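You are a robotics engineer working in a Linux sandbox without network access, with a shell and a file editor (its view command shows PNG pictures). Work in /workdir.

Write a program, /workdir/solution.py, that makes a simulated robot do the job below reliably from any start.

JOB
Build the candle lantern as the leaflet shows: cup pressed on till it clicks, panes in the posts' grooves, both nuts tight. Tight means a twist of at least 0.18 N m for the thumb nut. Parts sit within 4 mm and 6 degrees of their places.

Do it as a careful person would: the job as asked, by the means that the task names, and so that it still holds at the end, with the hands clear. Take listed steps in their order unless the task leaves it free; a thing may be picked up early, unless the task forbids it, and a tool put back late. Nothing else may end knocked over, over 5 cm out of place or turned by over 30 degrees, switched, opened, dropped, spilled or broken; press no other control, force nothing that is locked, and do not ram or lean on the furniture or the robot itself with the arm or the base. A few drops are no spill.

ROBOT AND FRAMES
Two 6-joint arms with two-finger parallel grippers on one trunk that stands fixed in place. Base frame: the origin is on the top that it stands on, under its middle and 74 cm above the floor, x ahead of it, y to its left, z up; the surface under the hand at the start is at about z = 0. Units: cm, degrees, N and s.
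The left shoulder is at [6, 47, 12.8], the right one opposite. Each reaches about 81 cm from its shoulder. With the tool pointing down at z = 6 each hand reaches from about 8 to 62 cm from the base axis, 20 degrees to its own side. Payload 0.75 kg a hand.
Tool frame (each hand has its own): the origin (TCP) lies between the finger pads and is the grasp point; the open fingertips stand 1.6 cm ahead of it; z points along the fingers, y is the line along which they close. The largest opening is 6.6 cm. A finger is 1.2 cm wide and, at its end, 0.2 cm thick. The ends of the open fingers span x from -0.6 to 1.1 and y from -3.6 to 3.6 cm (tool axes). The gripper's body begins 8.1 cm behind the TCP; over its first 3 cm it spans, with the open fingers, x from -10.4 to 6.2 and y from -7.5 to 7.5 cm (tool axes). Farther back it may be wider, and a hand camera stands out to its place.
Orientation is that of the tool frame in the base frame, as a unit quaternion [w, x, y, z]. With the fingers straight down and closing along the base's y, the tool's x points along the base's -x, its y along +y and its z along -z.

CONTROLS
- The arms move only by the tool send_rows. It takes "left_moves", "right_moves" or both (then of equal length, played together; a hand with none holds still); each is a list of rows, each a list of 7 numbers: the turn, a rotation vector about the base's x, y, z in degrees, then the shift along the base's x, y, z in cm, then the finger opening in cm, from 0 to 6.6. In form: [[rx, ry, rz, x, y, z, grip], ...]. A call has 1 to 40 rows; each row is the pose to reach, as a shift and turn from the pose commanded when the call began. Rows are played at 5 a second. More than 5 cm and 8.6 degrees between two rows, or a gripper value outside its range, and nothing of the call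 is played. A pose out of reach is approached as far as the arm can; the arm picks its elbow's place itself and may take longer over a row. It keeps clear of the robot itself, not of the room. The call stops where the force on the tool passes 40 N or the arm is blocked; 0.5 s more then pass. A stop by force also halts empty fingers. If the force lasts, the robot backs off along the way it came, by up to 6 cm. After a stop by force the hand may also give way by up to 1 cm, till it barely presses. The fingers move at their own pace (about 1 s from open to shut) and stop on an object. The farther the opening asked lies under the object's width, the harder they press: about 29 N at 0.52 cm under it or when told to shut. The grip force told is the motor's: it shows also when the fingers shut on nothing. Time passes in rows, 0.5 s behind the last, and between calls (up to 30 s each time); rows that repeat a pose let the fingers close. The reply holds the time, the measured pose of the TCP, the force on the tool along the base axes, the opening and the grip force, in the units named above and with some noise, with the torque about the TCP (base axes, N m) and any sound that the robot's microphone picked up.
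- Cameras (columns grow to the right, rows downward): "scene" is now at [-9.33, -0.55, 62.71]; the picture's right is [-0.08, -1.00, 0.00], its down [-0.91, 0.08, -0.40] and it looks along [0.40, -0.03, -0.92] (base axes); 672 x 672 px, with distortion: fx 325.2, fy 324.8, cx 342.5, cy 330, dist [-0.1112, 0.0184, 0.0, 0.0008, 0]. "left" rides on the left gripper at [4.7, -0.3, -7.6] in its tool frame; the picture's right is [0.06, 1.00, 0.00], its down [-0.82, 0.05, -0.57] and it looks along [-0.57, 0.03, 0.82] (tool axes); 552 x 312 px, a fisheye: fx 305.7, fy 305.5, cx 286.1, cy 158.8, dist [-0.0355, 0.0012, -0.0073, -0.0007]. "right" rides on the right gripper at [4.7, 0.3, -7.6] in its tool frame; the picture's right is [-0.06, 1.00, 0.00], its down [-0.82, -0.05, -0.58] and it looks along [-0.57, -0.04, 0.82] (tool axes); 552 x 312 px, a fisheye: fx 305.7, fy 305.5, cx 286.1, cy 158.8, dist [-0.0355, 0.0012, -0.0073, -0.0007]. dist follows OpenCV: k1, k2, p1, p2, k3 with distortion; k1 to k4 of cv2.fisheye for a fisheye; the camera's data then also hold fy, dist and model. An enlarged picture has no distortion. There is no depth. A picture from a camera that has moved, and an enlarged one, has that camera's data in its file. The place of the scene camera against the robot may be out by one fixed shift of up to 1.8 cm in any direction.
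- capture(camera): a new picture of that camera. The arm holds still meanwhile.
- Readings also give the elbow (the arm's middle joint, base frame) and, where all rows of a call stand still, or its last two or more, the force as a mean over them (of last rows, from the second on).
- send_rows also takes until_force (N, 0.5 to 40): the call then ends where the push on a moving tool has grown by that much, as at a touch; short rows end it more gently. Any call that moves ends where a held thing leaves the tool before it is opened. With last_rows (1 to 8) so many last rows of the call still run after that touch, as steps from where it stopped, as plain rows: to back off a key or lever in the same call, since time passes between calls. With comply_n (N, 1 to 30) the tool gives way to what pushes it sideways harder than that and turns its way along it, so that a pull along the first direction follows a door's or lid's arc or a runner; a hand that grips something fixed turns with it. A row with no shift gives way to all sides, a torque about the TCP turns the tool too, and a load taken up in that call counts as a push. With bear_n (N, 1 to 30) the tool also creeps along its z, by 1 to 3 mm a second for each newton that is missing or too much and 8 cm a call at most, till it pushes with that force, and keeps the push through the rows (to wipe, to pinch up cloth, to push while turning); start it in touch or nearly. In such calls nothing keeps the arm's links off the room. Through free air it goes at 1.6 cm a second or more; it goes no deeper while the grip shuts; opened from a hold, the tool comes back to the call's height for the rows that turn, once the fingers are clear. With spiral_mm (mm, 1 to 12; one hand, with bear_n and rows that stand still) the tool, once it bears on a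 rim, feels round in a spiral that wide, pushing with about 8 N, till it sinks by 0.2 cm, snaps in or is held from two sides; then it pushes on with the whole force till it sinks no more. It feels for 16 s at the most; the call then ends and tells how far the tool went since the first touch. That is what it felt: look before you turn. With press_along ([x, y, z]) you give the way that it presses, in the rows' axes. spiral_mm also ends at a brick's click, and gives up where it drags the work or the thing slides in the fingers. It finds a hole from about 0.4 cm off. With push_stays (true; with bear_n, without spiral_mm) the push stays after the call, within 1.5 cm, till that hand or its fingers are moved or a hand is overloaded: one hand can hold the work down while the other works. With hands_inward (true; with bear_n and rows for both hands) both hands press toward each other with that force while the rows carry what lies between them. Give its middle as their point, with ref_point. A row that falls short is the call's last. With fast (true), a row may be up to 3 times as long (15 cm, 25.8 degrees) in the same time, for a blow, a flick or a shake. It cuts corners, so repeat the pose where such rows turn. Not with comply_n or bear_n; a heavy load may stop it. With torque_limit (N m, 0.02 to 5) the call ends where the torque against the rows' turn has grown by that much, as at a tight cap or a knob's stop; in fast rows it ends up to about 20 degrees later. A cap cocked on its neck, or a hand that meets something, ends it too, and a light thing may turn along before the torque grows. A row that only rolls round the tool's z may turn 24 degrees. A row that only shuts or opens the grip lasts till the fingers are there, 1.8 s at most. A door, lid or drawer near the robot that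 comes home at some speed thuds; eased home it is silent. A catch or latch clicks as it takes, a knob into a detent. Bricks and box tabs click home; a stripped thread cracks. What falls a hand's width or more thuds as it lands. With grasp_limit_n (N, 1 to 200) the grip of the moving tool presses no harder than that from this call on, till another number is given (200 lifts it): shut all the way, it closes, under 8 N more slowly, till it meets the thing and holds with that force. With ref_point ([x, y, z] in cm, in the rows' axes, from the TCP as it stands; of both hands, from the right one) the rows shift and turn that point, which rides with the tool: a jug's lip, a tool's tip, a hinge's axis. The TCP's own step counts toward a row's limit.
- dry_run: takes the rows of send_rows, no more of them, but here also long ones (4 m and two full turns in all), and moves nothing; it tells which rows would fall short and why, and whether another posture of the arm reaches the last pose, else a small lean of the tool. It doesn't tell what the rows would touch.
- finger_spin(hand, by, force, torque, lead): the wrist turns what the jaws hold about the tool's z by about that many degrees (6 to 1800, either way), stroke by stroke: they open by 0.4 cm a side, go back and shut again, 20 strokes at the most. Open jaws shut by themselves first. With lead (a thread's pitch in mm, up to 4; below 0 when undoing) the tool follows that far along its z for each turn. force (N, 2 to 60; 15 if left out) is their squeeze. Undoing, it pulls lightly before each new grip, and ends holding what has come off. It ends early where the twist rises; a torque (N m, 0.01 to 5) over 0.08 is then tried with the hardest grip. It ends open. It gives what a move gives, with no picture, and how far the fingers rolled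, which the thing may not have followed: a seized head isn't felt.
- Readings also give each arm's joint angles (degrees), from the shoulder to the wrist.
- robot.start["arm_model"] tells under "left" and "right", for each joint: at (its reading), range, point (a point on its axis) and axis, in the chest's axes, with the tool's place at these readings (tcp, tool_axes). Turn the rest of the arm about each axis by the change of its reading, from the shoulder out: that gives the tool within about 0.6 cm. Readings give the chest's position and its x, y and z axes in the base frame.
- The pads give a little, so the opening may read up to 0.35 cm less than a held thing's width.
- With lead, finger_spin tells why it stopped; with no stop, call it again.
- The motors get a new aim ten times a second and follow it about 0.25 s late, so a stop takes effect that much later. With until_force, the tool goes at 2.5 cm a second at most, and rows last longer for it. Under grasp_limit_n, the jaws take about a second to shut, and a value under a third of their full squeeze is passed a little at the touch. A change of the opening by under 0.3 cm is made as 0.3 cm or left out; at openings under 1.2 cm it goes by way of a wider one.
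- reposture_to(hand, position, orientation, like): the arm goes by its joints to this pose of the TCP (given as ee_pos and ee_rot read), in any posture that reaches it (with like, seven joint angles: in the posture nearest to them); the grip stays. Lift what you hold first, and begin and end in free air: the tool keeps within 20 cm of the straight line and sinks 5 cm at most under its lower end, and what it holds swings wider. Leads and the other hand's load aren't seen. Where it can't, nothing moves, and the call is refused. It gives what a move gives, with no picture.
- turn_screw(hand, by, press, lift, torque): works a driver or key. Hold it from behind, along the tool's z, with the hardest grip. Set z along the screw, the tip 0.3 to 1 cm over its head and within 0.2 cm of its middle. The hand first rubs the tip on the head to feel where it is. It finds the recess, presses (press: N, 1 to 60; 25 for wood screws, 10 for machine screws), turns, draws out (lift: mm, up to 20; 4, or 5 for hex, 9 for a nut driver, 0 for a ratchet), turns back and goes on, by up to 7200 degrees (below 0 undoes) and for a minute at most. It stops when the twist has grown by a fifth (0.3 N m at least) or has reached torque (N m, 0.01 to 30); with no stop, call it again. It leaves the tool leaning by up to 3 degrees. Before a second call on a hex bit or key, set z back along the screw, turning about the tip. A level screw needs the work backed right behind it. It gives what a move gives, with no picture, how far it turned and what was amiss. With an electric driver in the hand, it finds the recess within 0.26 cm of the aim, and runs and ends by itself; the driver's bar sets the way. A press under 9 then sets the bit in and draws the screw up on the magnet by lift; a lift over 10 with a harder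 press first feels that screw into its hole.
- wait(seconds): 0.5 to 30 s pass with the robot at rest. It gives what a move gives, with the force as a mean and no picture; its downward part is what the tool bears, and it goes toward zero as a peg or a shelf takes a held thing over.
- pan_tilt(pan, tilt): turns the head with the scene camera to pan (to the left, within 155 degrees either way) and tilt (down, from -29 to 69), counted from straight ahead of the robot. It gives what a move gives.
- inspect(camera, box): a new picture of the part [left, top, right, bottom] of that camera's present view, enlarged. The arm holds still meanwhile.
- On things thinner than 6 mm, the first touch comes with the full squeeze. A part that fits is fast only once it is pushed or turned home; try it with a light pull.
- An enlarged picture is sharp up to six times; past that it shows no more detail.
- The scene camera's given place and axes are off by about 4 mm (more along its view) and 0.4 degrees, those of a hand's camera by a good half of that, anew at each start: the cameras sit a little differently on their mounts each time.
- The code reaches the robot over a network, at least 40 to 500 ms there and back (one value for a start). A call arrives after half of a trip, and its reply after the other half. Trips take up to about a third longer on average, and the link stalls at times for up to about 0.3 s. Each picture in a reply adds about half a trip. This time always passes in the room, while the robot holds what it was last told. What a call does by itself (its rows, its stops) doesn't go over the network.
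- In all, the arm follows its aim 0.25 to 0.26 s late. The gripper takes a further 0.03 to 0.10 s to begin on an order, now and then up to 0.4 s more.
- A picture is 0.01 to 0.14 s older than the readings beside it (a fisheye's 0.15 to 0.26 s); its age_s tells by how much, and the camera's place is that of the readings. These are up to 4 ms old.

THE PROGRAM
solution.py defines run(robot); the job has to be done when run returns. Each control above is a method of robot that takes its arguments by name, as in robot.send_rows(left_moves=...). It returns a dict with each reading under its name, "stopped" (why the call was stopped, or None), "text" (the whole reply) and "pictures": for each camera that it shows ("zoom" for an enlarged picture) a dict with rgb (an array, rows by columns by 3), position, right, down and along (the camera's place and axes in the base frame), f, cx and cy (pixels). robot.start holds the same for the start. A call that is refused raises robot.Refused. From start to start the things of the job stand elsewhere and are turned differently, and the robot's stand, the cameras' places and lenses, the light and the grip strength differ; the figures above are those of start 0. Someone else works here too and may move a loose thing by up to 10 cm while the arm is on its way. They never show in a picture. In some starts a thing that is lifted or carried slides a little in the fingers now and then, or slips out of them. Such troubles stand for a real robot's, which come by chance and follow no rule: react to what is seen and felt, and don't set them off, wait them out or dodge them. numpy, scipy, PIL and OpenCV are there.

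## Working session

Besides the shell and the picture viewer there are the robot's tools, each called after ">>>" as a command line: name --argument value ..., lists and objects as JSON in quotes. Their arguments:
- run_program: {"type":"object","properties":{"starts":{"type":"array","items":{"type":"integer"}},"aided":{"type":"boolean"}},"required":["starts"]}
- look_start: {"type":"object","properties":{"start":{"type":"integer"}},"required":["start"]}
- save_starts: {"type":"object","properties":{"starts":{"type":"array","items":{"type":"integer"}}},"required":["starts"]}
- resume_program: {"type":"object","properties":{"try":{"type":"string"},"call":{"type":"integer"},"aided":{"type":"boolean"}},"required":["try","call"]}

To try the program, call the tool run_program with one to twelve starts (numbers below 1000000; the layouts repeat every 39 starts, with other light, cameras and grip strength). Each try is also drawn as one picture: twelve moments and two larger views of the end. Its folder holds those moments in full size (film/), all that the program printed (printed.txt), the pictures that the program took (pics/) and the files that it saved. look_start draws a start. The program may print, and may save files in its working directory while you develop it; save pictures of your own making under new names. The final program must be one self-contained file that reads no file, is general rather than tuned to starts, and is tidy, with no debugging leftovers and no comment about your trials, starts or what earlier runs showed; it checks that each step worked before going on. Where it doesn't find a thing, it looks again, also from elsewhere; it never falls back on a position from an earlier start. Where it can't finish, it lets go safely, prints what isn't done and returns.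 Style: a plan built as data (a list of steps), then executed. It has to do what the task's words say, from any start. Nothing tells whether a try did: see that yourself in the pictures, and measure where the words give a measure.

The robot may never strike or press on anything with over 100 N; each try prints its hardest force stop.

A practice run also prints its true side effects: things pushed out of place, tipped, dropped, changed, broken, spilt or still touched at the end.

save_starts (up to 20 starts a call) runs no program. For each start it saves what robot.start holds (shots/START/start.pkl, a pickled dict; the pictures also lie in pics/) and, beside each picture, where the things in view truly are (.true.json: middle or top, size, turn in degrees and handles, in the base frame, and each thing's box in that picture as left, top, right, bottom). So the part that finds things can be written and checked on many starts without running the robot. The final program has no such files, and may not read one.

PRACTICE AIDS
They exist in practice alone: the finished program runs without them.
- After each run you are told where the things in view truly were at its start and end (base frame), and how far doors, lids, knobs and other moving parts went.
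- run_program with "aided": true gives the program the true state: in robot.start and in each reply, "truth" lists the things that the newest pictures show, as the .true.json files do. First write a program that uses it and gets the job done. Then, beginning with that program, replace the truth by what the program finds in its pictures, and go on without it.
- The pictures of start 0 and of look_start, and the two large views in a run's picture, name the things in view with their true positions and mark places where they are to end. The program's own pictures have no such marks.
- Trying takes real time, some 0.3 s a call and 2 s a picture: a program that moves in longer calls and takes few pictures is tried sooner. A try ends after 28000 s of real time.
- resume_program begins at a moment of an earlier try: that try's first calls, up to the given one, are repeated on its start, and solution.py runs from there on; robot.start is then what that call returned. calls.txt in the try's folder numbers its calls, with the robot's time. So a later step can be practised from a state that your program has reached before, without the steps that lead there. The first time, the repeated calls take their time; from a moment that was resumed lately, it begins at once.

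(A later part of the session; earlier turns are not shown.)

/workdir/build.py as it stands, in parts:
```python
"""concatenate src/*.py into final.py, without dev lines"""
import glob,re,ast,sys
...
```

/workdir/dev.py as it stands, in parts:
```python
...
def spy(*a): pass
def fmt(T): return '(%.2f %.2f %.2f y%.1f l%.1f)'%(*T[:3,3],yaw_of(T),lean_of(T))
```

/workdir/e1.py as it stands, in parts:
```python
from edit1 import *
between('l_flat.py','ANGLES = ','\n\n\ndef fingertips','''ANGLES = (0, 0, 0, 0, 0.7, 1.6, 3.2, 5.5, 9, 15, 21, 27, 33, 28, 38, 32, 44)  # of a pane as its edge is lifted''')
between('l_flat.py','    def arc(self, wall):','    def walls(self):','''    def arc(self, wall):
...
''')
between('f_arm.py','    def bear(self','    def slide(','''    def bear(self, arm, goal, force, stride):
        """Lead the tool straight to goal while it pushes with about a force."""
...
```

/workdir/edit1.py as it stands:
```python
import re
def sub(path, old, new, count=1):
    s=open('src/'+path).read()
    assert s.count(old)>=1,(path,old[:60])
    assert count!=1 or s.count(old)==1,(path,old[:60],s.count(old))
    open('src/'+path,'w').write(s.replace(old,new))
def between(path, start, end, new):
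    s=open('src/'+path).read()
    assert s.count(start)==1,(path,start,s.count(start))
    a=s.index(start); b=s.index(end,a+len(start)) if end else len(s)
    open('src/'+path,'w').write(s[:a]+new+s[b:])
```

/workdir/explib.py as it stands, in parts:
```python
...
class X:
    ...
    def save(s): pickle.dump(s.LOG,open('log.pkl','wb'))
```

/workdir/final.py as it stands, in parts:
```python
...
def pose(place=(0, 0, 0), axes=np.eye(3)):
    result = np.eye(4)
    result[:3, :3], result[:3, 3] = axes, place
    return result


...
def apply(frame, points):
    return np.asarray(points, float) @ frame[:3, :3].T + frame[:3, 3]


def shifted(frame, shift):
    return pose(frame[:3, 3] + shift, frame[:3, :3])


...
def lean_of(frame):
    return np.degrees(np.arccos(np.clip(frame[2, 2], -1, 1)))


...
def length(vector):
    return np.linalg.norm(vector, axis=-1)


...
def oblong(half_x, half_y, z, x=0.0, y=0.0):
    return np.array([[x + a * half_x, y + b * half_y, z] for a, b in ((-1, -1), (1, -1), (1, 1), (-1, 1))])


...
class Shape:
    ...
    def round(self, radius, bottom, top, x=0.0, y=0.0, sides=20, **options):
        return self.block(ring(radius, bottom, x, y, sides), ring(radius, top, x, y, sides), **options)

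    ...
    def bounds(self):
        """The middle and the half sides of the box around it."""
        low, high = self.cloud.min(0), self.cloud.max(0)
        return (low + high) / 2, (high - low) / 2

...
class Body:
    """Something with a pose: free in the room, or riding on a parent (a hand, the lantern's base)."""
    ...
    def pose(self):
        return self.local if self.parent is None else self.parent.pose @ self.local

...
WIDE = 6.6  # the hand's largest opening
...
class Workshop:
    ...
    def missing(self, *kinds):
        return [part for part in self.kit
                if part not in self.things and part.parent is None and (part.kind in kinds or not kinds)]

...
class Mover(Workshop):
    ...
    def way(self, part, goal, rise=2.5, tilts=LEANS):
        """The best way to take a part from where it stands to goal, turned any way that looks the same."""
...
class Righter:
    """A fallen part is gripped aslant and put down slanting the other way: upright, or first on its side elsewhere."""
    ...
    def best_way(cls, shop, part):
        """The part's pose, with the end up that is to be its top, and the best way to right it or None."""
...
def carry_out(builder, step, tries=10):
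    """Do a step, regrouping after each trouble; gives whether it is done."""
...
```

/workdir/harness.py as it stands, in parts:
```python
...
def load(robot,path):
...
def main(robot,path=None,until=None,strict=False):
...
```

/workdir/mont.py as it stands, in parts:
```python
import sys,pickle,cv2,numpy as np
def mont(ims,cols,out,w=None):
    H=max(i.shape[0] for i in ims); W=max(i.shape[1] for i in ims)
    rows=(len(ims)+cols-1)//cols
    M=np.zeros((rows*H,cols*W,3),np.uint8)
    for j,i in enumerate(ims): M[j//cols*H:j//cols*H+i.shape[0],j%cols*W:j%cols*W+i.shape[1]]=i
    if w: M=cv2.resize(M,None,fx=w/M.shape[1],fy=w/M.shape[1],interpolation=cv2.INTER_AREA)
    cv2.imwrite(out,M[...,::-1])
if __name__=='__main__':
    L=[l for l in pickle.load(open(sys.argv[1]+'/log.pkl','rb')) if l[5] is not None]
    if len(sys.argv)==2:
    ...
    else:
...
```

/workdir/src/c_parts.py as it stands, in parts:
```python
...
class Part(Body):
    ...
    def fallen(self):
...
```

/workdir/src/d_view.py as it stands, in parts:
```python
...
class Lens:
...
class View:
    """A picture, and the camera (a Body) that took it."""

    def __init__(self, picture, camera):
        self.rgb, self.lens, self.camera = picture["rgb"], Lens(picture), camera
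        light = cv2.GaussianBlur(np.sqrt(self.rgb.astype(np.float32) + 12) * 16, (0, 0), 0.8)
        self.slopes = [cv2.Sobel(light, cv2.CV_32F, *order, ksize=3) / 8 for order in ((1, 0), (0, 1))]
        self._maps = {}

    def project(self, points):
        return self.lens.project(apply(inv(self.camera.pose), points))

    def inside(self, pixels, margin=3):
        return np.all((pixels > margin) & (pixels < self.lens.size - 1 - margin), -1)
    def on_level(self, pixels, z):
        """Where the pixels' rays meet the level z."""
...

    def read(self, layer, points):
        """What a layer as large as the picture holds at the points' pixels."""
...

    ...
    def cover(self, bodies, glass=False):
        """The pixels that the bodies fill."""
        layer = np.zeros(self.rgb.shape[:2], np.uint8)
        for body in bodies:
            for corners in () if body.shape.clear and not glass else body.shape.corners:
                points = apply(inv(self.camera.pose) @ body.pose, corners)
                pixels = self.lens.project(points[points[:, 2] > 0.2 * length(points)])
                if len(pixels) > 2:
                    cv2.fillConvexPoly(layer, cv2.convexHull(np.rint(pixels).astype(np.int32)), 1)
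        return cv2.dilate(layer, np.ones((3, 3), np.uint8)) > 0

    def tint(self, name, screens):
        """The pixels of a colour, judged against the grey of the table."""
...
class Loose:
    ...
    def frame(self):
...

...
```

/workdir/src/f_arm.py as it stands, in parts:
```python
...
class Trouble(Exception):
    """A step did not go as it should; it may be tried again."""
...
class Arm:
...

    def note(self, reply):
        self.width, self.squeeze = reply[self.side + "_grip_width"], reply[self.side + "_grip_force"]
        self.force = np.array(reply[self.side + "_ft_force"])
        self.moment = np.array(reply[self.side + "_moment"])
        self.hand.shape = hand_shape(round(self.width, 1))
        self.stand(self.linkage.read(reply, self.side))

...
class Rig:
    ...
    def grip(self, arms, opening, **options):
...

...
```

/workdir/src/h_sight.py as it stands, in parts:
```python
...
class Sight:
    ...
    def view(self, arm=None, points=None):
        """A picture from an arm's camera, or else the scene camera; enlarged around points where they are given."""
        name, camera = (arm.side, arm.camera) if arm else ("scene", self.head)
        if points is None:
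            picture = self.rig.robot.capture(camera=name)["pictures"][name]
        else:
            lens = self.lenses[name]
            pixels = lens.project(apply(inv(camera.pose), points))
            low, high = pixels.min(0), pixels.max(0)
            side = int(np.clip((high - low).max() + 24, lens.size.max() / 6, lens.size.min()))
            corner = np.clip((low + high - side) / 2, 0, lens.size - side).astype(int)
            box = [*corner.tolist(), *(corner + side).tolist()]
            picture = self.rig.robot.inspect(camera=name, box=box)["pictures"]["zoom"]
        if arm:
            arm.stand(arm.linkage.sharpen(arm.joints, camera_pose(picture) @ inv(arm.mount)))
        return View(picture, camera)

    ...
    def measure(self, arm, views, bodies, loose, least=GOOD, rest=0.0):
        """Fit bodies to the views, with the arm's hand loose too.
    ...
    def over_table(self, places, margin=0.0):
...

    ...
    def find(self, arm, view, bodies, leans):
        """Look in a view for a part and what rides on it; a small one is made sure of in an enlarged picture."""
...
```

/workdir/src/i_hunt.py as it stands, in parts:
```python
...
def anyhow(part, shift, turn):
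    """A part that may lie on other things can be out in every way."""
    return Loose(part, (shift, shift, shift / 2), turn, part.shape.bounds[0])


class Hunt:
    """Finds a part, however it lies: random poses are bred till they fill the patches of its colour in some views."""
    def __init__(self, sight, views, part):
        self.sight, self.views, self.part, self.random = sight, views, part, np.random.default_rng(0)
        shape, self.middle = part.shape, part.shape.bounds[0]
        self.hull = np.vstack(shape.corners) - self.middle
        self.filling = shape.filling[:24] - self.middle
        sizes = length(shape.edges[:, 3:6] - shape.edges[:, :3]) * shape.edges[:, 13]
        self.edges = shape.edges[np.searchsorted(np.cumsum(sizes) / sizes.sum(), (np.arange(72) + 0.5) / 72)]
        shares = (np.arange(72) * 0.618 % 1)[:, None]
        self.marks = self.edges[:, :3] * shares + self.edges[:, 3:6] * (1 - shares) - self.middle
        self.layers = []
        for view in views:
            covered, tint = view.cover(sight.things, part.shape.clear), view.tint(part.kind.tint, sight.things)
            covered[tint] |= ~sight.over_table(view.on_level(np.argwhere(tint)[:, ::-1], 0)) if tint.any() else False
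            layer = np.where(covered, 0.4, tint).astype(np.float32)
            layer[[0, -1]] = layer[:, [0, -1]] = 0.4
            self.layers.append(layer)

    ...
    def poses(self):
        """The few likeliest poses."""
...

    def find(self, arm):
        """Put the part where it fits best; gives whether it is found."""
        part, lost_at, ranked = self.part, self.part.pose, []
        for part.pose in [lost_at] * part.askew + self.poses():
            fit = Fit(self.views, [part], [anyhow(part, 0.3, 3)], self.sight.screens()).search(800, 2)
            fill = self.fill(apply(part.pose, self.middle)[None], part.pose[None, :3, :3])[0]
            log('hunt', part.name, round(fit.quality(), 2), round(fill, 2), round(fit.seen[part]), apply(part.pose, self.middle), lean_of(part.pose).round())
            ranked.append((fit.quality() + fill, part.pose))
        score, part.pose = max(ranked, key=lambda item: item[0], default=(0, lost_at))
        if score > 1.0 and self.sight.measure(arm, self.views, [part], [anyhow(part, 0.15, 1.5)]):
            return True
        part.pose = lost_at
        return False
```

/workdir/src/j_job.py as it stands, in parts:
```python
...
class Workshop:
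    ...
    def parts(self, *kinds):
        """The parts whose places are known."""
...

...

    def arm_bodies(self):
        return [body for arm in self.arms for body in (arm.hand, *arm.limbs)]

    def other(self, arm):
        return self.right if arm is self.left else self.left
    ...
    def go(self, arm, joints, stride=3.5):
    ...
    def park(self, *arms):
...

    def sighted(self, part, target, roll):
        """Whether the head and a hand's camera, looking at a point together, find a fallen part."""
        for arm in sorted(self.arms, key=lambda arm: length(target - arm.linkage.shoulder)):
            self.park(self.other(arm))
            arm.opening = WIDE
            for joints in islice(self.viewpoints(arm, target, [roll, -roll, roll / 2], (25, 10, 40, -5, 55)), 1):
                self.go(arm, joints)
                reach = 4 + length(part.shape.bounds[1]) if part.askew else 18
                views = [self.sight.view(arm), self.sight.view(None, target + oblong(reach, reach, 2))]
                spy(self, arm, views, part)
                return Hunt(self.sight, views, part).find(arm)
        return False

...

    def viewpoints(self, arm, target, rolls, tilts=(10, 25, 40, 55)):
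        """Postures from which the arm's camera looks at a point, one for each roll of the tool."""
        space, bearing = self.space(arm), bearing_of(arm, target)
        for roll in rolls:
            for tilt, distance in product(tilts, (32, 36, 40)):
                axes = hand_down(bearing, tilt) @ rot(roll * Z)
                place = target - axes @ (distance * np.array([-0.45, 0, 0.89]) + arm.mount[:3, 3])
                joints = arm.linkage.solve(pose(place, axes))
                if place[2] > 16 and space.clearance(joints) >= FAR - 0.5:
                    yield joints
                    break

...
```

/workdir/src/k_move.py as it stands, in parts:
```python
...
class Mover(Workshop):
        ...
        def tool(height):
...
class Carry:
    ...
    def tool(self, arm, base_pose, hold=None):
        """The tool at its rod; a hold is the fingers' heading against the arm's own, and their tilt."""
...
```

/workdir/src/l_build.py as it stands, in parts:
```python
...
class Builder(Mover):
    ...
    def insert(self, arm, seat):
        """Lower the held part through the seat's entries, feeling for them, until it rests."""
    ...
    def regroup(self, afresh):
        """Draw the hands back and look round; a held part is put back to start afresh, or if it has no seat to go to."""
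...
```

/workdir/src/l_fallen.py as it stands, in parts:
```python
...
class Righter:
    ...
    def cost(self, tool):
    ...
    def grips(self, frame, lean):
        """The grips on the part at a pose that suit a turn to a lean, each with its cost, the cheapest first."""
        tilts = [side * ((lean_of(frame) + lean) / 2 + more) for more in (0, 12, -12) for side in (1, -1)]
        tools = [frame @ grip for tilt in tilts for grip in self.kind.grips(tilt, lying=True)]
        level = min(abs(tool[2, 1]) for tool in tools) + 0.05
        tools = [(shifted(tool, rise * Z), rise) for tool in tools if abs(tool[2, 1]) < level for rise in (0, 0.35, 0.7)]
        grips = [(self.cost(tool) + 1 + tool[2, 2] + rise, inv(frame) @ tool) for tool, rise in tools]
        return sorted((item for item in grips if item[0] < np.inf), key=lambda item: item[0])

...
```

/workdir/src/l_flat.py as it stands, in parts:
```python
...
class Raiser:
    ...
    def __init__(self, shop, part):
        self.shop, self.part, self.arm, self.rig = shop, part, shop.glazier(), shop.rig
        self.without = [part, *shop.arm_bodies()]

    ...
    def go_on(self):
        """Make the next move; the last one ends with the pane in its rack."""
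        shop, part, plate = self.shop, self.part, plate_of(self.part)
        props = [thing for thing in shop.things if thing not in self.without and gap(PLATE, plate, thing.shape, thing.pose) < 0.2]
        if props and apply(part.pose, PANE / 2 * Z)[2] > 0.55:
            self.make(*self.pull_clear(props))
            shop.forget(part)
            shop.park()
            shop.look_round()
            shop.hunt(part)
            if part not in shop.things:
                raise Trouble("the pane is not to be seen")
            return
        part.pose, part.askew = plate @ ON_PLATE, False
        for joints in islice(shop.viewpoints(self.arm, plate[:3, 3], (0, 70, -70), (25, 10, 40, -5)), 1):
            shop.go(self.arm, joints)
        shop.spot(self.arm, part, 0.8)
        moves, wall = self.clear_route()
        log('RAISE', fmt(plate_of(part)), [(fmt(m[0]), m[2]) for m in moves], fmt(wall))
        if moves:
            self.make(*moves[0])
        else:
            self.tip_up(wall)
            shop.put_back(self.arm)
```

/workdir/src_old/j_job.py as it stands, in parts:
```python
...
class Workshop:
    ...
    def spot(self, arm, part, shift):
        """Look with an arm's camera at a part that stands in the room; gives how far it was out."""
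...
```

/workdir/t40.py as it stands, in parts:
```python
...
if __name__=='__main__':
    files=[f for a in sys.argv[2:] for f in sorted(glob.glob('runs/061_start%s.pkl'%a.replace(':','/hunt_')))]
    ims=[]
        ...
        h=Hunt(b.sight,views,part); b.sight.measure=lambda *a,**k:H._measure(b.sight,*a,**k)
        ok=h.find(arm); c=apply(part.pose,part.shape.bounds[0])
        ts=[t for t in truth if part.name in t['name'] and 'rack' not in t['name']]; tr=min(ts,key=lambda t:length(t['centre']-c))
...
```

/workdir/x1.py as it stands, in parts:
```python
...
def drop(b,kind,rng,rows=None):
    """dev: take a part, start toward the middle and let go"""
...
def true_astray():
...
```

View /workdir/o.jpg

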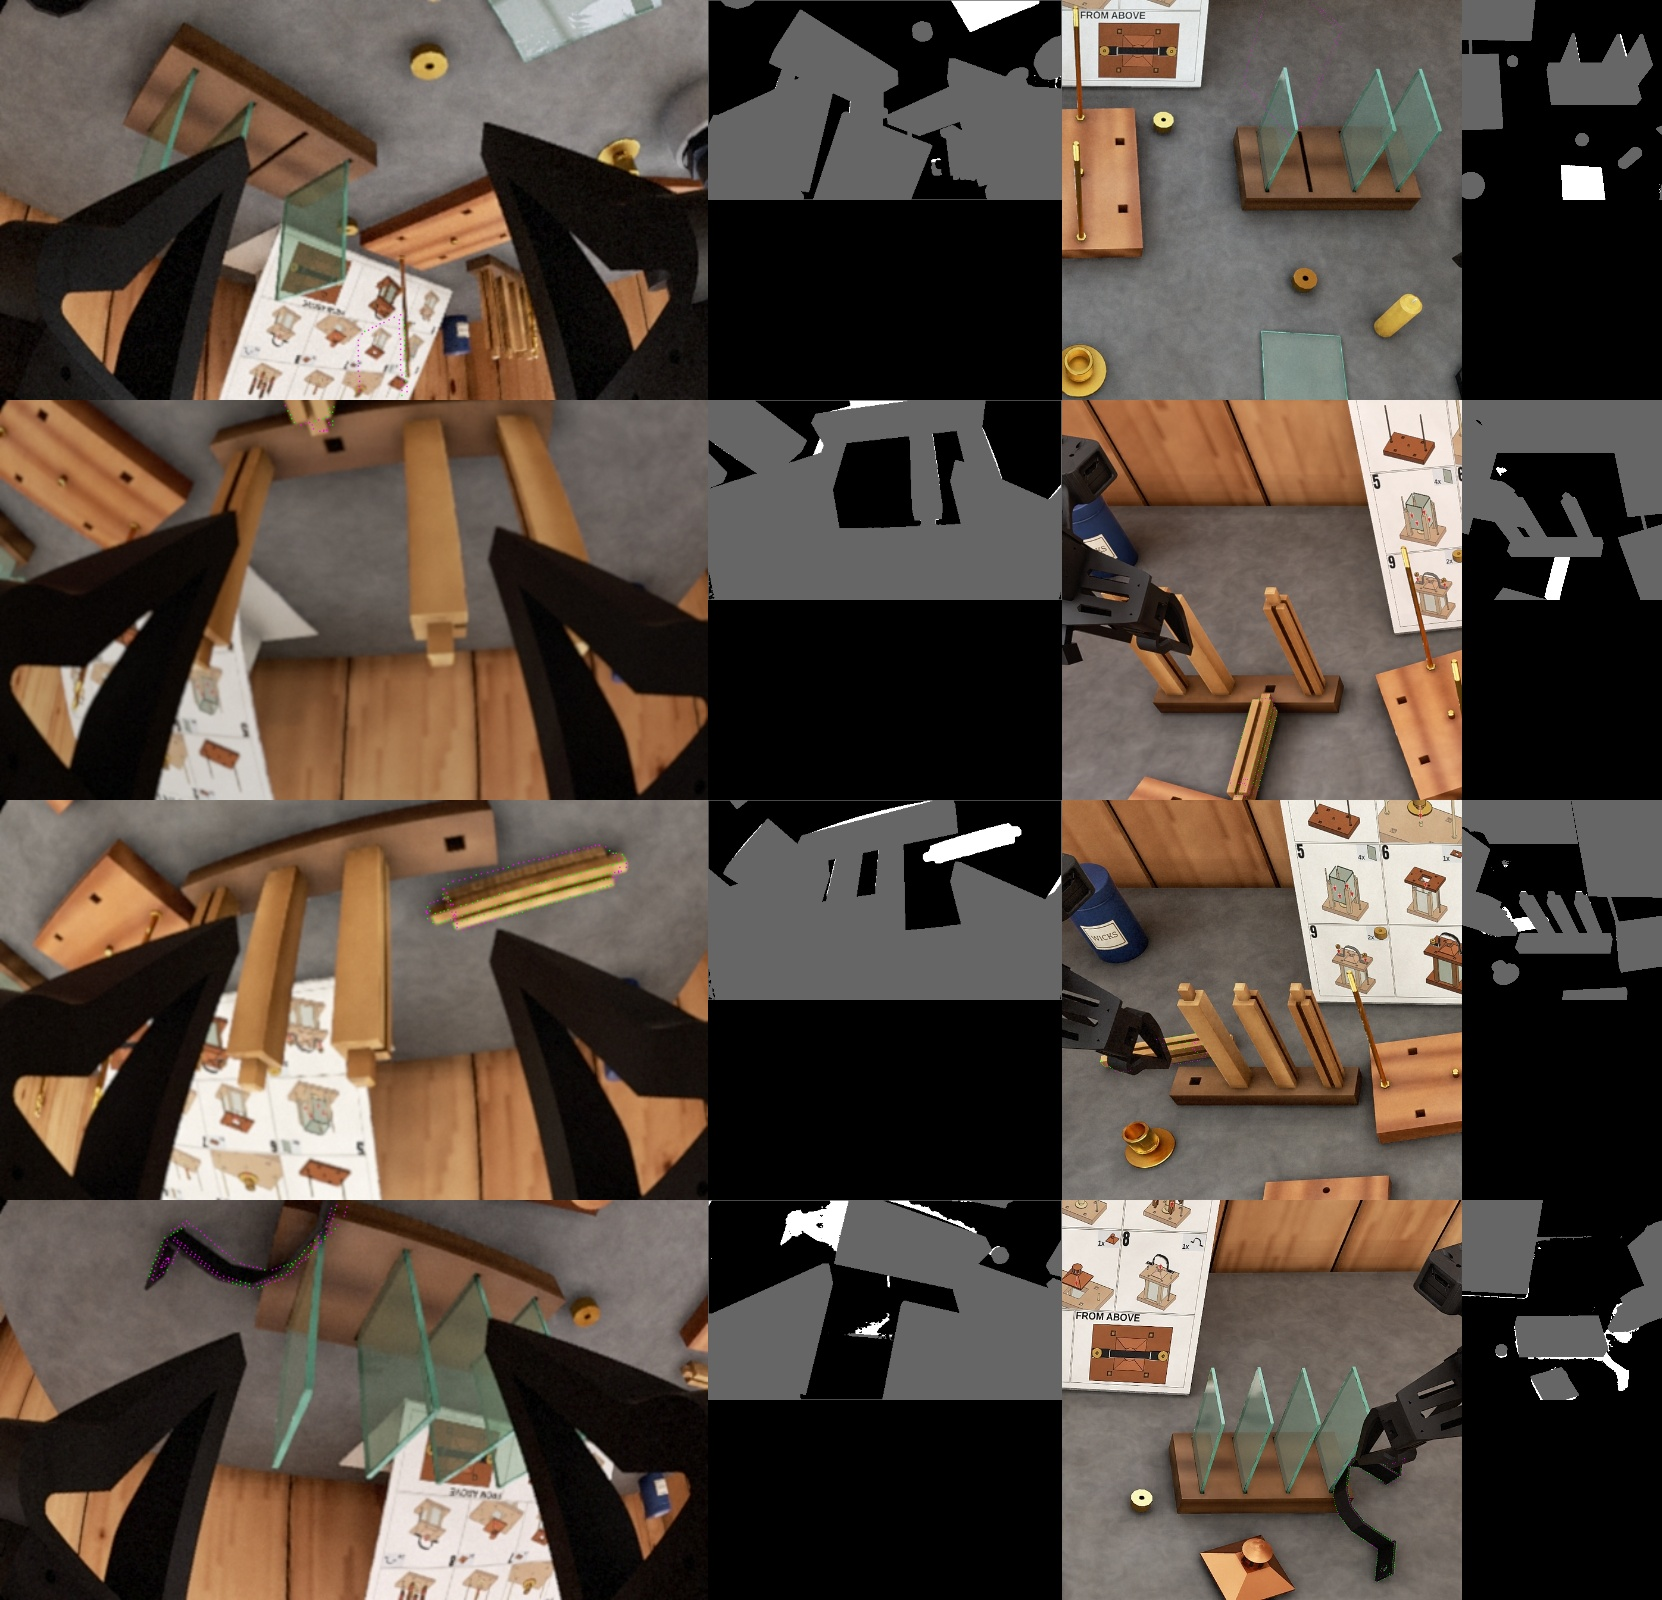

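```bash
cd /workdir && sed -n 135,327p src/d_view.py | grep -n "class \|def " && sed -n '/^class Fit/,$p' src/d_view.py
```

```text
1:    def profiles(self, pixels, normals, reach):
12:    def edge_maps(self, blur):
27:    def edge_scores(self, pixels, normals, blur):
38:class Loose:
41:    def __init__(self, body, shift=0.0, turn=0.0, pivot=(0, 0, 0), axes=np.eye(3), doubt=None):
47:    def frame(self):
50:    def step(self, amount):
53:    def strain(self):
58:    def undo(self):
62:class Trace:
65:    def __init__(self, view, body, screens, spacing=5.0):
69:    def locate(self):
74:    def flow(self, loose):
86:    def match(self, reach, width):
97:class Fit:
100:    def __init__(self, views, bodies, loose, screens=()):
105:    def traces(self, spacing=5.0):
109:    def state(self):
112:    def restore(self, state):
116:    def step(self, amount):
120:    def refine(self, widths=(4, 3, 2, 1.5, 1, 1), traces=None):
140:    def quality(self, *bodies):
145:    def search(self, tries=3000, keep=5):
157:        def score(amounts, blur):
class Fit:
    """Moves loose bodies until their shapes' edges lie on the pictures' edges."""

    def __init__(self, views, bodies, loose, screens=()):
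        self.views, self.bodies, self.loose = views, bodies, loose
        self.screens = [*bodies, *screens]
        self.support, self.seen, self.doubt = {}, {}, None

    def traces(self, spacing=5.0):
        traces = [Trace(view, body, self.screens, spacing) for view in self.views for body in self.bodies]
        return [trace for trace in traces if len(trace.points) > 2]

    def state(self):
        return [item.body.local.copy() for item in self.loose]

    def restore(self, state):
        for item, local in zip(self.loose, state):
            item.body.local = local.copy()

    def step(self, amount):
        for k, item in enumerate(self.loose):
            item.step(amount[6 * k:6 * k + 6])

    def refine(self, widths=(4, 3, 2, 1.5, 1, 1), traces=None):
        traces = self.traces() if traces is None else traces
        size = 6 * len(self.loose)
        for width in widths:
            normal, pull = np.eye(size), -np.concatenate([item.strain() for item in self.loose])
            self.support = dict.fromkeys(self.bodies, 0.0)
            self.seen = dict.fromkeys(self.bodies, 1e-6)
            for trace in traces:
                trace.locate()
                miss, clear = trace.match(int(2 * width + 1), width)
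                rows = np.einsum("ni,nij->nj", trace.normals, trace.flow(self.loose))
                weight = trace.weights * clear / (1 + (miss / (0.8 * width))**2)**2 / (1.2 * width)**2
                normal += rows.T @ (rows * weight[:, None])
                pull += rows.T @ (miss * weight)
                self.support[trace.body] += np.sum(trace.weights * clear * np.exp(-0.5 * miss**2))
                self.seen[trace.body] += trace.weights.sum()
            self.doubt = np.linalg.inv(normal)
            self.step(self.doubt @ pull)
        return self

    def quality(self, *bodies):
        """The share of these bodies' expected edges (or of all) that the pictures bear out."""
        bodies = bodies or self.bodies
        return sum(self.support[body] for body in bodies) / sum(self.seen[body] for body in bodies)

    def search(self, tries=3000, keep=5):
        """Try many poses within the likely error, refine the best few, and stay with the best."""
        traces = self.traces(7.0)
        if not traces:
            return self.refine(traces=traces)
        for trace in traces:
            trace.locate()
        start, size = self.state(), 6 * len(self.loose)
        flows = [trace.flow(self.loose) for trace in traces]
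        picks = [np.linspace(0, len(t.points) - 1, min(len(t.points), 120)).astype(int) for t in traces]
        total = sum(trace.weights.sum() for trace in traces)

        def score(amounts, blur):
            result = -0.003 * np.sum(amounts**2, 1)
            for trace, flow, pick in zip(traces, flows, picks):
                pixels = trace.pixels[pick] + (amounts @ flow[pick].reshape(-1, size).T).reshape(len(amounts), -1, 2)
                hits = trace.view.edge_scores(pixels, trace.normals[pick], blur) @ trace.weights[pick]
                result = result + hits * len(trace.points) / len(pick) / total
            return result

        stacked = np.concatenate([flow.reshape(-1, size) for flow in flows])
        power, ways = np.linalg.eigh(2 * stacked.T @ stacked / len(stacked))
        sway = np.sqrt(power.clip(1e-9))
        random = np.random.default_rng(0)
        amounts = np.vstack([np.zeros(size), 1.2 * random.standard_normal((tries, size))])
        blur = int(np.clip(sway.max() / 5, 2, 8))
        scores = score(amounts, blur)
        seeds = []
        for index in np.argsort(-scores):
            if all(length((amounts[index] - seed) @ ways * sway) > 1.5 * blur for seed in seeds):
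                seeds.append(amounts[index])
                if len(seeds) == 3 * keep:
                    break
        seeds = np.array(seeds)
        for stride, blur in ((blur, blur), (blur / 2, blur), (2.5, 2), (1.5, 2), (1.0, 2)):
            jumps = random.standard_normal((len(seeds), 60, size)) * np.minimum(0.5, 0.6 * stride / sway) @ ways.T
            jumps[:, 0] = 0
            trials = seeds[:, None] + jumps
            scores = score(trials.reshape(-1, size), blur).reshape(len(seeds), -1)
            seeds = trials[np.arange(len(seeds)), scores.argmax(1)]
        results = []
        for seed in seeds[np.argsort(-scores.max(1))[:keep]]:
            self.restore(start)
            self.step(seed)
            self.refine((3, 2, 1.5, 1), traces)
            strain = np.concatenate([item.strain() for item in self.loose])
            results.append((self.quality() - 0.003 * strain @ strain, self.state()))
        self.restore(max(results, key=lambda result: result[0])[1])
        return self.refine((2, 1.5, 1, 1))
```

```bash
cd /workdir && cat > e2.py <<'EOF'
from edit1 import *
sub('d_view.py','''    """A picture, and the camera (a Body) that took it."""

    def __init__(self, picture, camera):
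        self.rgb, self.lens, self.camera = picture["rgb"], Lens(picture), camera
''','''    """A picture, and the camera (a Body) that took it; movers are bodies that may have gone on when it is used."""

    def __init__(self, picture, camera, movers=()):
        self.rgb, self.lens, self.camera = picture["rgb"], Lens(picture), camera
        self.frozen = {body: Body(body.name, body.shape, body.pose) for body in movers}
''')
sub('d_view.py','''        for body in bodies:
            for corners in''','''        for body in map(self.frozen.get, bodies, bodies):
            for corners in''')
sub('d_view.py','''        for body in bodies:
            back = inv''','''        for body in map(self.frozen.get, bodies, bodies):
            back = inv''')
sub('h_sight.py','''        return View(picture, camera)''','''        return View(picture, camera, () if arm else self.rig.bodies())''')
sub('f_arm.py','''    def note(self, reply):
        for arm in self.arms:''','''    def bodies(self):
        return [body for arm in self.arms for body in (arm.hand, *arm.limbs)]

    def note(self, reply):
        for arm in self.arms:''')
sub('j_job.py','''    def arm_bodies(self):
        return [body for arm in self.arms for body in (arm.hand, *arm.limbs)]

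''','')
import glob,re
for f in glob.glob('src/*.py'):
    s=open(f).read(); open(f,'w').write(s.replace('.arm_bodies()','.rig.bodies()'))
between('j_job.py','    def sighted(','    def viewpoints(','''    def peer(self, target, roll):
        """Point the camera of the nearest arm that can at a place; gives that arm and its picture."""
        for arm in sorted(self.arms, key=lambda arm: length(target - arm.linkage.shoulder)):
            self.park(self.other(arm))
            arm.opening = WIDE
            for joints in self.viewpoints(arm, target, (roll, -roll, roll / 2), (25, 10, 40, -5, 55)):
                self.go(arm, joints)
                view, known = self.sight.view(arm), sorted(self.parts(), key=lambda part: length(part.place - target))
                self.sight.measure(arm, [view], known[:8], [], least=0.0, rest=0.45)
                return arm, view
        raise Trouble("no hand gets a look at a fallen part")

    def hunt(self, part):
        """Look round the place where a part was lost, till two looks from different sides agree on how it lies."""
        last_place, middle = part.place * [1, 1, 0], part.shape.bounds[0]
        self.park()
        hints = [apply(frame, middle) for frame in Hunt(self.sight, [self.sight.view()], part).poses()[:2]]
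        for target in (*hints, last_place):
            self.park()
            overview, sighted = self.sight.view(None, target + oblong(13, 13, 2)), []
            for roll in (0, 70, -70, 20):
                arm, view = self.peer(target, roll)
                spy(self, arm, [view, overview], part)
                if not Hunt(self.sight, [view, overview], part).find(arm, sighted):
                    break
                target, before = apply(part.pose, middle), target
                if sighted and length(target - before) < 0.8:
                    self.things.append(part)
                    part.askew = True
                    return
                sighted = [part.pose]
        part.pose = pose(last_place)

''')
sub('i_hunt.py','''    def find(self, arm):
        """Put the part where it fits best; gives whether it is found."""''','''    def find(self, arm, sighted):
        """Put the part where it fits best, maybe near a pose at which it has been sighted; gives whether it is found."""''')
sub('i_hunt.py','[lost_at] * part.askew + self.poses()','sighted + self.poses()')
sub('i_hunt.py','anyhow(part, 0.3, 3)','anyhow(part, 0.5, 4)')
sub('i_hunt.py','anyhow(part, 0.15, 1.5)','anyhow(part, 0.4, 3)')
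sub('i_hunt.py','(shift, shift, shift / 2)','shift')
sub('i_hunt.py','''            covered, tint = view.cover(sight.things, part.shape.clear), view.tint(part.kind.tint, sight.things)
            covered[tint] |= ~sight.over_table(view.on_level(np.argwhere(tint)[:, ::-1], 0)) if tint.any() else False
            layer = np.where(covered, 0.4, tint).astype(np.float32)
            layer[[0, -1]] = layer[:, [0, -1]] = 0.4
''','''            covered, tint = view.cover(sight.things, part.shape.clear), view.tint(part.kind.tint, sight.things)
            floor = view.on_level(np.argwhere(covered | ~covered)[:, ::-1], 0).reshape(*covered.shape, 3)
            layer = np.where(covered | (tint & ~sight.over_table(floor)), 0.4, tint).astype(np.float32)
            layer[[0, -1]] = layer[:, [0, -1]] = 0.4
''')
sub('i_hunt.py','np.argwhere(covered | ~covered)[:, ::-1], 0)','np.argwhere(np.ones_like(covered))[:, ::-1], 0)')
sub('l_flat.py','''        for joints in islice(shop.viewpoints(self.arm, plate[:3, 3], (0, 70, -70), (25, 10, 40, -5)), 1):
            shop.go(self.arm, joints)
        shop.spot(self.arm, part, 0.8)
''','''        shop.spot(shop.peer(plate[:3, 3], 20)[0], part, 0.8)
''')
for f in ('t40.py',):
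    s=open(f).read(); open(f,'w').write(s.replace('h.find(arm)','h.find(arm,[])'))
for f in glob.glob('*.py'):
    s=open(f).read()
    if '.arm_bodies()' in s and f!='e2.py': open(f,'w').write(s.replace('.arm_bodies()','.rig.bodies()'))
EOF
python3 e2.py; python3 build.py; timeout 550 python3 t40.py q '*:*' 2>&1 | grep -v "^\[" | awk '{e=$(NF-1); if ($3=="False" || e>0.7) print}'; grep -n "=====" runs/061_start*/log.txt | grep found | cut -c1-70 | head -0; grep -h "FOUND" runs/061_start*/log.txt | head -0
cat > t41.py <<'EOF'
from x1 import *
for a in sys.argv[1:]:
    b,plan,k=load(None,'061_start%s.pkl'%a.replace(':','/state_'))
    for part in b.parts():
        if part.fallen():
            t=time.time(); frame,way=Righter.best_way(b,part)
            print(a,part.name,fmt(part.pose),'->',(way.arm.side,round(way.cost,1),fmt(way.goal),'tilt',180-lean_of(frame@way.grip).round(),way.grip[:3,3]) if way else None,'%.1fs'%(time.time()-t))
EOF
python3 t41.py 101:162 102:147 103:125 109:151 113:136 123:144 127:138 132:157
```

```text
2918 lines; long: [(689, 126), (2752, 133), (2838, 130)]
101/hunt_135.pkl post True [38.31 33.37  3.2 ] lean 96 | true [37.9, 34.0, 2.3] 92 err 1.18 2.0s
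102/hunt_81.pkl pane True [ 51.14 -22.4    6.51] lean 39 | true [45.7, -22.2, 8.5] 26 err 5.80 2.4s
103/hunt_125.pkl pane True [  7.98 -20.12   3.46] lean 89 | true [8.4, -21.1, 0.2] 90 err 3.43 2.4s
109/hunt_105.pkl pane False [ 36.31 -29.91  16.63] lean 3 | true [40.4, -29.3, 7.0] 2 err 10.48 2.3s
127/hunt_104.pkl strap True [ 41.19 -38.21   2.91] lean 67 | true [40.7, -38.6, 2.5] 66 err 0.75 2.4s
127/hunt_83.pkl post True [41.19 16.8   1.12] lean 90 | true [40.5, 16.5, 1.1] 90 err 0.75 2.2s
132/hunt_131.pkl post True [47.13 45.92  2.02] lean 99 | true [48.0, 45.5, 1.1] 90 err 1.34 2.1s
132/hunt_135.pkl post True [46.44 45.75  2.65] lean 78 | true [48.0, 45.5, 1.1] 90 err 2.21 2.0s
132/hunt_141.pkl post False [41.5  30.93 27.23] lean 0 | true [42.5, 29.2, 8.5] 0 err 18.84 1.8s
101:162 strap (27.31 -5.96 1.13 y27.8 l91.4) -> ('right', np.float64(1.8), '(42.00 -38.00 1.11 y-45.0 l91.5)', 'tilt', np.float64(0.0), array([-5.2 ,  0.99,  2.73])) 3.3s
101:162 post (48.34 28.81 2.04 y-118.1 l2.4) -> ('left', np.float64(0.8), '(47.66 28.42 2.00 y-90.1 l0.0)', 'tilt', np.float64(2.0), array([0.  , 0.25, 8.49])) 0.9s
101:162 post (44.60 33.79 2.52 y1.2 l91.8) -> ('left', np.float64(8.2), '(47.67 34.02 2.00 y89.9 l0.0)', 'tilt', np.float64(34.0), array([-0.83, -0.  ,  8.27])) 32.5s
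101:162 pane (62.49 -23.67 0.74 y-119.2 l80.0) -> None 0.0s
101:162 pane (45.68 3.02 0.06 y177.5 l75.8) -> None 0.0s
102:147 strap (41.46 -37.20 1.18 y-149.1 l91.4) -> ('right', np.float64(2.7), '(36.00 -46.00 0.00 y45.0 l0.0)', 'tilt', np.float64(34.0), array([ 5.2 , -0.47,  3.36])) 0.5s
102:147 post (47.79 28.86 2.00 y27.1 l2.2) -> ('left', np.float64(1.4), '(47.07 28.88 2.00 y0.0 l0.0)', 'tilt', np.float64(11.0), array([ 0.  , -0.25,  8.45])) 1.1s
102:147 pane (54.35 -22.02 0.53 y-43.1 l22.6) -> None 0.2s
103:125 strap (27.74 -51.05 1.11 y-22.8 l92.0) -> ('right', np.float64(1.7), '(30.00 -50.00 1.11 y-90.0 l91.5)', 'tilt', np.float64(1.0), array([ 5.18, -1.01,  3.22])) 1.2s
103:125 pane (14.55 -21.08 1.48 y-94.3 l89.9) -> None 0.0s
109:151 post (28.29 7.38 1.17 y-103.6 l90.0) -> ('left', np.float64(6.3), '(42.83 13.49 2.00 y89.7 l0.0)', 'tilt', np.float64(33.0), array([ 0.  ,  0.56, 11.51])) 8.5s
109:151 post (42.44 19.29 2.02 y24.1 l0.4) -> ('left', np.float64(1.3), '(42.86 19.09 2.00 y-0.3 l0.0)', 'tilt', np.float64(12.0), array([-0.  , -0.24, 11.25])) 1.1s
109:151 pane (48.10 -31.23 5.54 y156.1 l74.5) -> ('right', np.float64(2.9), '(40.82 -29.58 0.50 y179.8 l0.0)', 'tilt', np.float64(37.0), array([-0.2 ,  0.  ,  9.85])) 0.4s
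109:151 pane (27.87 -20.84 1.41 y-84.9 l89.4) -> None 0.0s
113:136 strap (24.86 -19.93 1.00 y72.7 l91.4) -> None 0.1s
113:136 post (34.52 16.37 1.65 y168.3 l91.6) -> ('left', np.float64(2.4), '(10.00 14.00 1.09 y90.0 l90.0)', 'tilt', np.float64(5.0), array([ 0.06, -0.7 , 11.53])) 14.0s
113:136 pane (32.94 -21.16 2.52 y86.5 l100.4) -> None 0.0s
123:144 post (19.48 13.34 1.09 y98.0 l89.9) -> ('left', np.float64(5.6), '(37.01 35.39 2.00 y90.2 l0.0)', 'tilt', np.float64(45.0), array([ 0.88, -0.  ,  8.32])) 0.3s
123:144 post (38.38 32.69 5.93 y99.7 l110.1) -> ('left', np.float64(7.6), '(37.01 35.39 2.00 y-179.8 l0.0)', 'tilt', np.float64(58.0), array([ 0.1 , -0.45,  8.17])) 1.2s
123:144 pane (29.80 -29.83 0.59 y-92.5 l82.4) -> None 0.0s
123:144 pane (17.86 -18.83 0.13 y-81.7 l77.2) -> None 0.0s
127:138 strap (40.04 -41.49 1.52 y-19.2 l67.3) -> ('right', np.float64(2.3), '(40.00 -42.00 1.11 y135.0 l91.5)', 'tilt', np.float64(12.0), array([-5.21, -0.99,  3.08])) 1.8s
127:138 post (40.08 23.20 1.14 y9.7 l90.0) -> ('left', np.float64(8.6), '(48.15 30.04 2.00 y90.1 l0.0)', 'tilt', np.float64(45.0), array([ 0.88,  0.01, 11.12])) 0.2s
132:157 post (44.57 39.77 5.71 y-138.7 l110.9) -> ('left', np.float64(4.0), '(42.58 40.58 2.00 y-90.0 l0.0)', 'tilt', np.float64(57.0), array([-0.14,  0.  ,  8.29])) 0.4s
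132:157 pane (22.39 -24.22 0.43 y-89.0 l90.4) -> None 0.0s
```

```bash
cd /workdir && cat > e2.py <<'EOF'
from edit1 import *
sub('l_fallen.py','''        tools = [(shifted(tool, rise * Z), rise) for tool in tools if abs(tool[2, 1]) < level for rise in (0, 0.35, 0.7)]
        grips = [(self.cost(tool) + 1 + tool[2, 2] + rise, inv(frame) @ tool) for tool, rise in tools]
''','''        tools = [shifted(tool, rise * Z) for tool in tools if abs(tool[2, 1]) < level for rise in (0, 0.35, 0.7)]
        usual = apply(frame, self.kind.points[0])
        grips = [(self.cost(tool) + 1 + tool[2, 2] + min(1, length(apply(tool, self.kind.point) - usual) / 2),
                  inv(frame) @ tool) for tool in tools]
''')
EOF
python3 e2.py; cat > solution.py <<'EOF'
import sys; sys.path.insert(0,'/workdir')
def run(robot):
    import x1 as X, dev, traceback
    from x1 import np,log
    X.cv2.setNumThreads(1)
    dev.spy=X.dump_views
    b=X.main(robot,until='press the cup'); plan=X.LAST['plan']
    seed=int(abs(robot.start['left_ee_pos'][0]*1e3+robot.start['pictures']['scene']['f']*100))
    rng=np.random.default_rng(seed)
    kinds=[X.CORNER_POST,X.GLASS,X.STRAP]; rng.shuffle(kinds)
    for kind in kinds:
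        try:
            part=X.drop(b,kind,rng)
            if not part: continue
            b.park(); X.save(b,plan,4,'dropped '+part.name)
            b.regroup(False); log('TRUE',X.true_astray())
            ok=X.carry_out(b,('tidy',X.Builder.tidy_up),4)
            b.regroup(True); b.sight.view(); log('RESULT',part.name,ok,part in b.things,'missing',[p.name for p in b.missing()],X.true_astray())
            print(part.name,ok,part in b.things,len(X.true_astray()))
            for p in b.kit:
                if p.fallen(): p.rack=None; p.lost=False; X.dev.GIVEN.append(p)
        except X.Trouble as e:
            log('TROUBLE',e); b.regroup(False)
        except Exception:
            log(traceback.format_exc()); raise
EOF
cat >> dev.py <<'EOF'
GIVEN=[]
_fallen=Part.fallen
Part.fallen=lambda s: _fallen(s) and s not in GIVEN
EOF
python3 t41.py 102:147 | cut -c1-150
```

```text
102:147 strap (41.46 -37.20 1.18 y-149.1 l91.4) -> ('right', np.float64(3.3), '(36.00 -46.00 0.00 y45.0 l0.0)', 'tilt', np.float64(34.0), array([ 5.21
102:147 post (47.79 28.86 2.00 y27.1 l2.2) -> ('left', np.float64(1.4), '(47.07 28.88 2.00 y0.0 l0.0)', 'tilt', np.float64(11.0), array([ 0.  , -0.25,
102:147 pane (54.35 -22.02 0.53 y-43.1 l22.6) -> None 0.2s
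```

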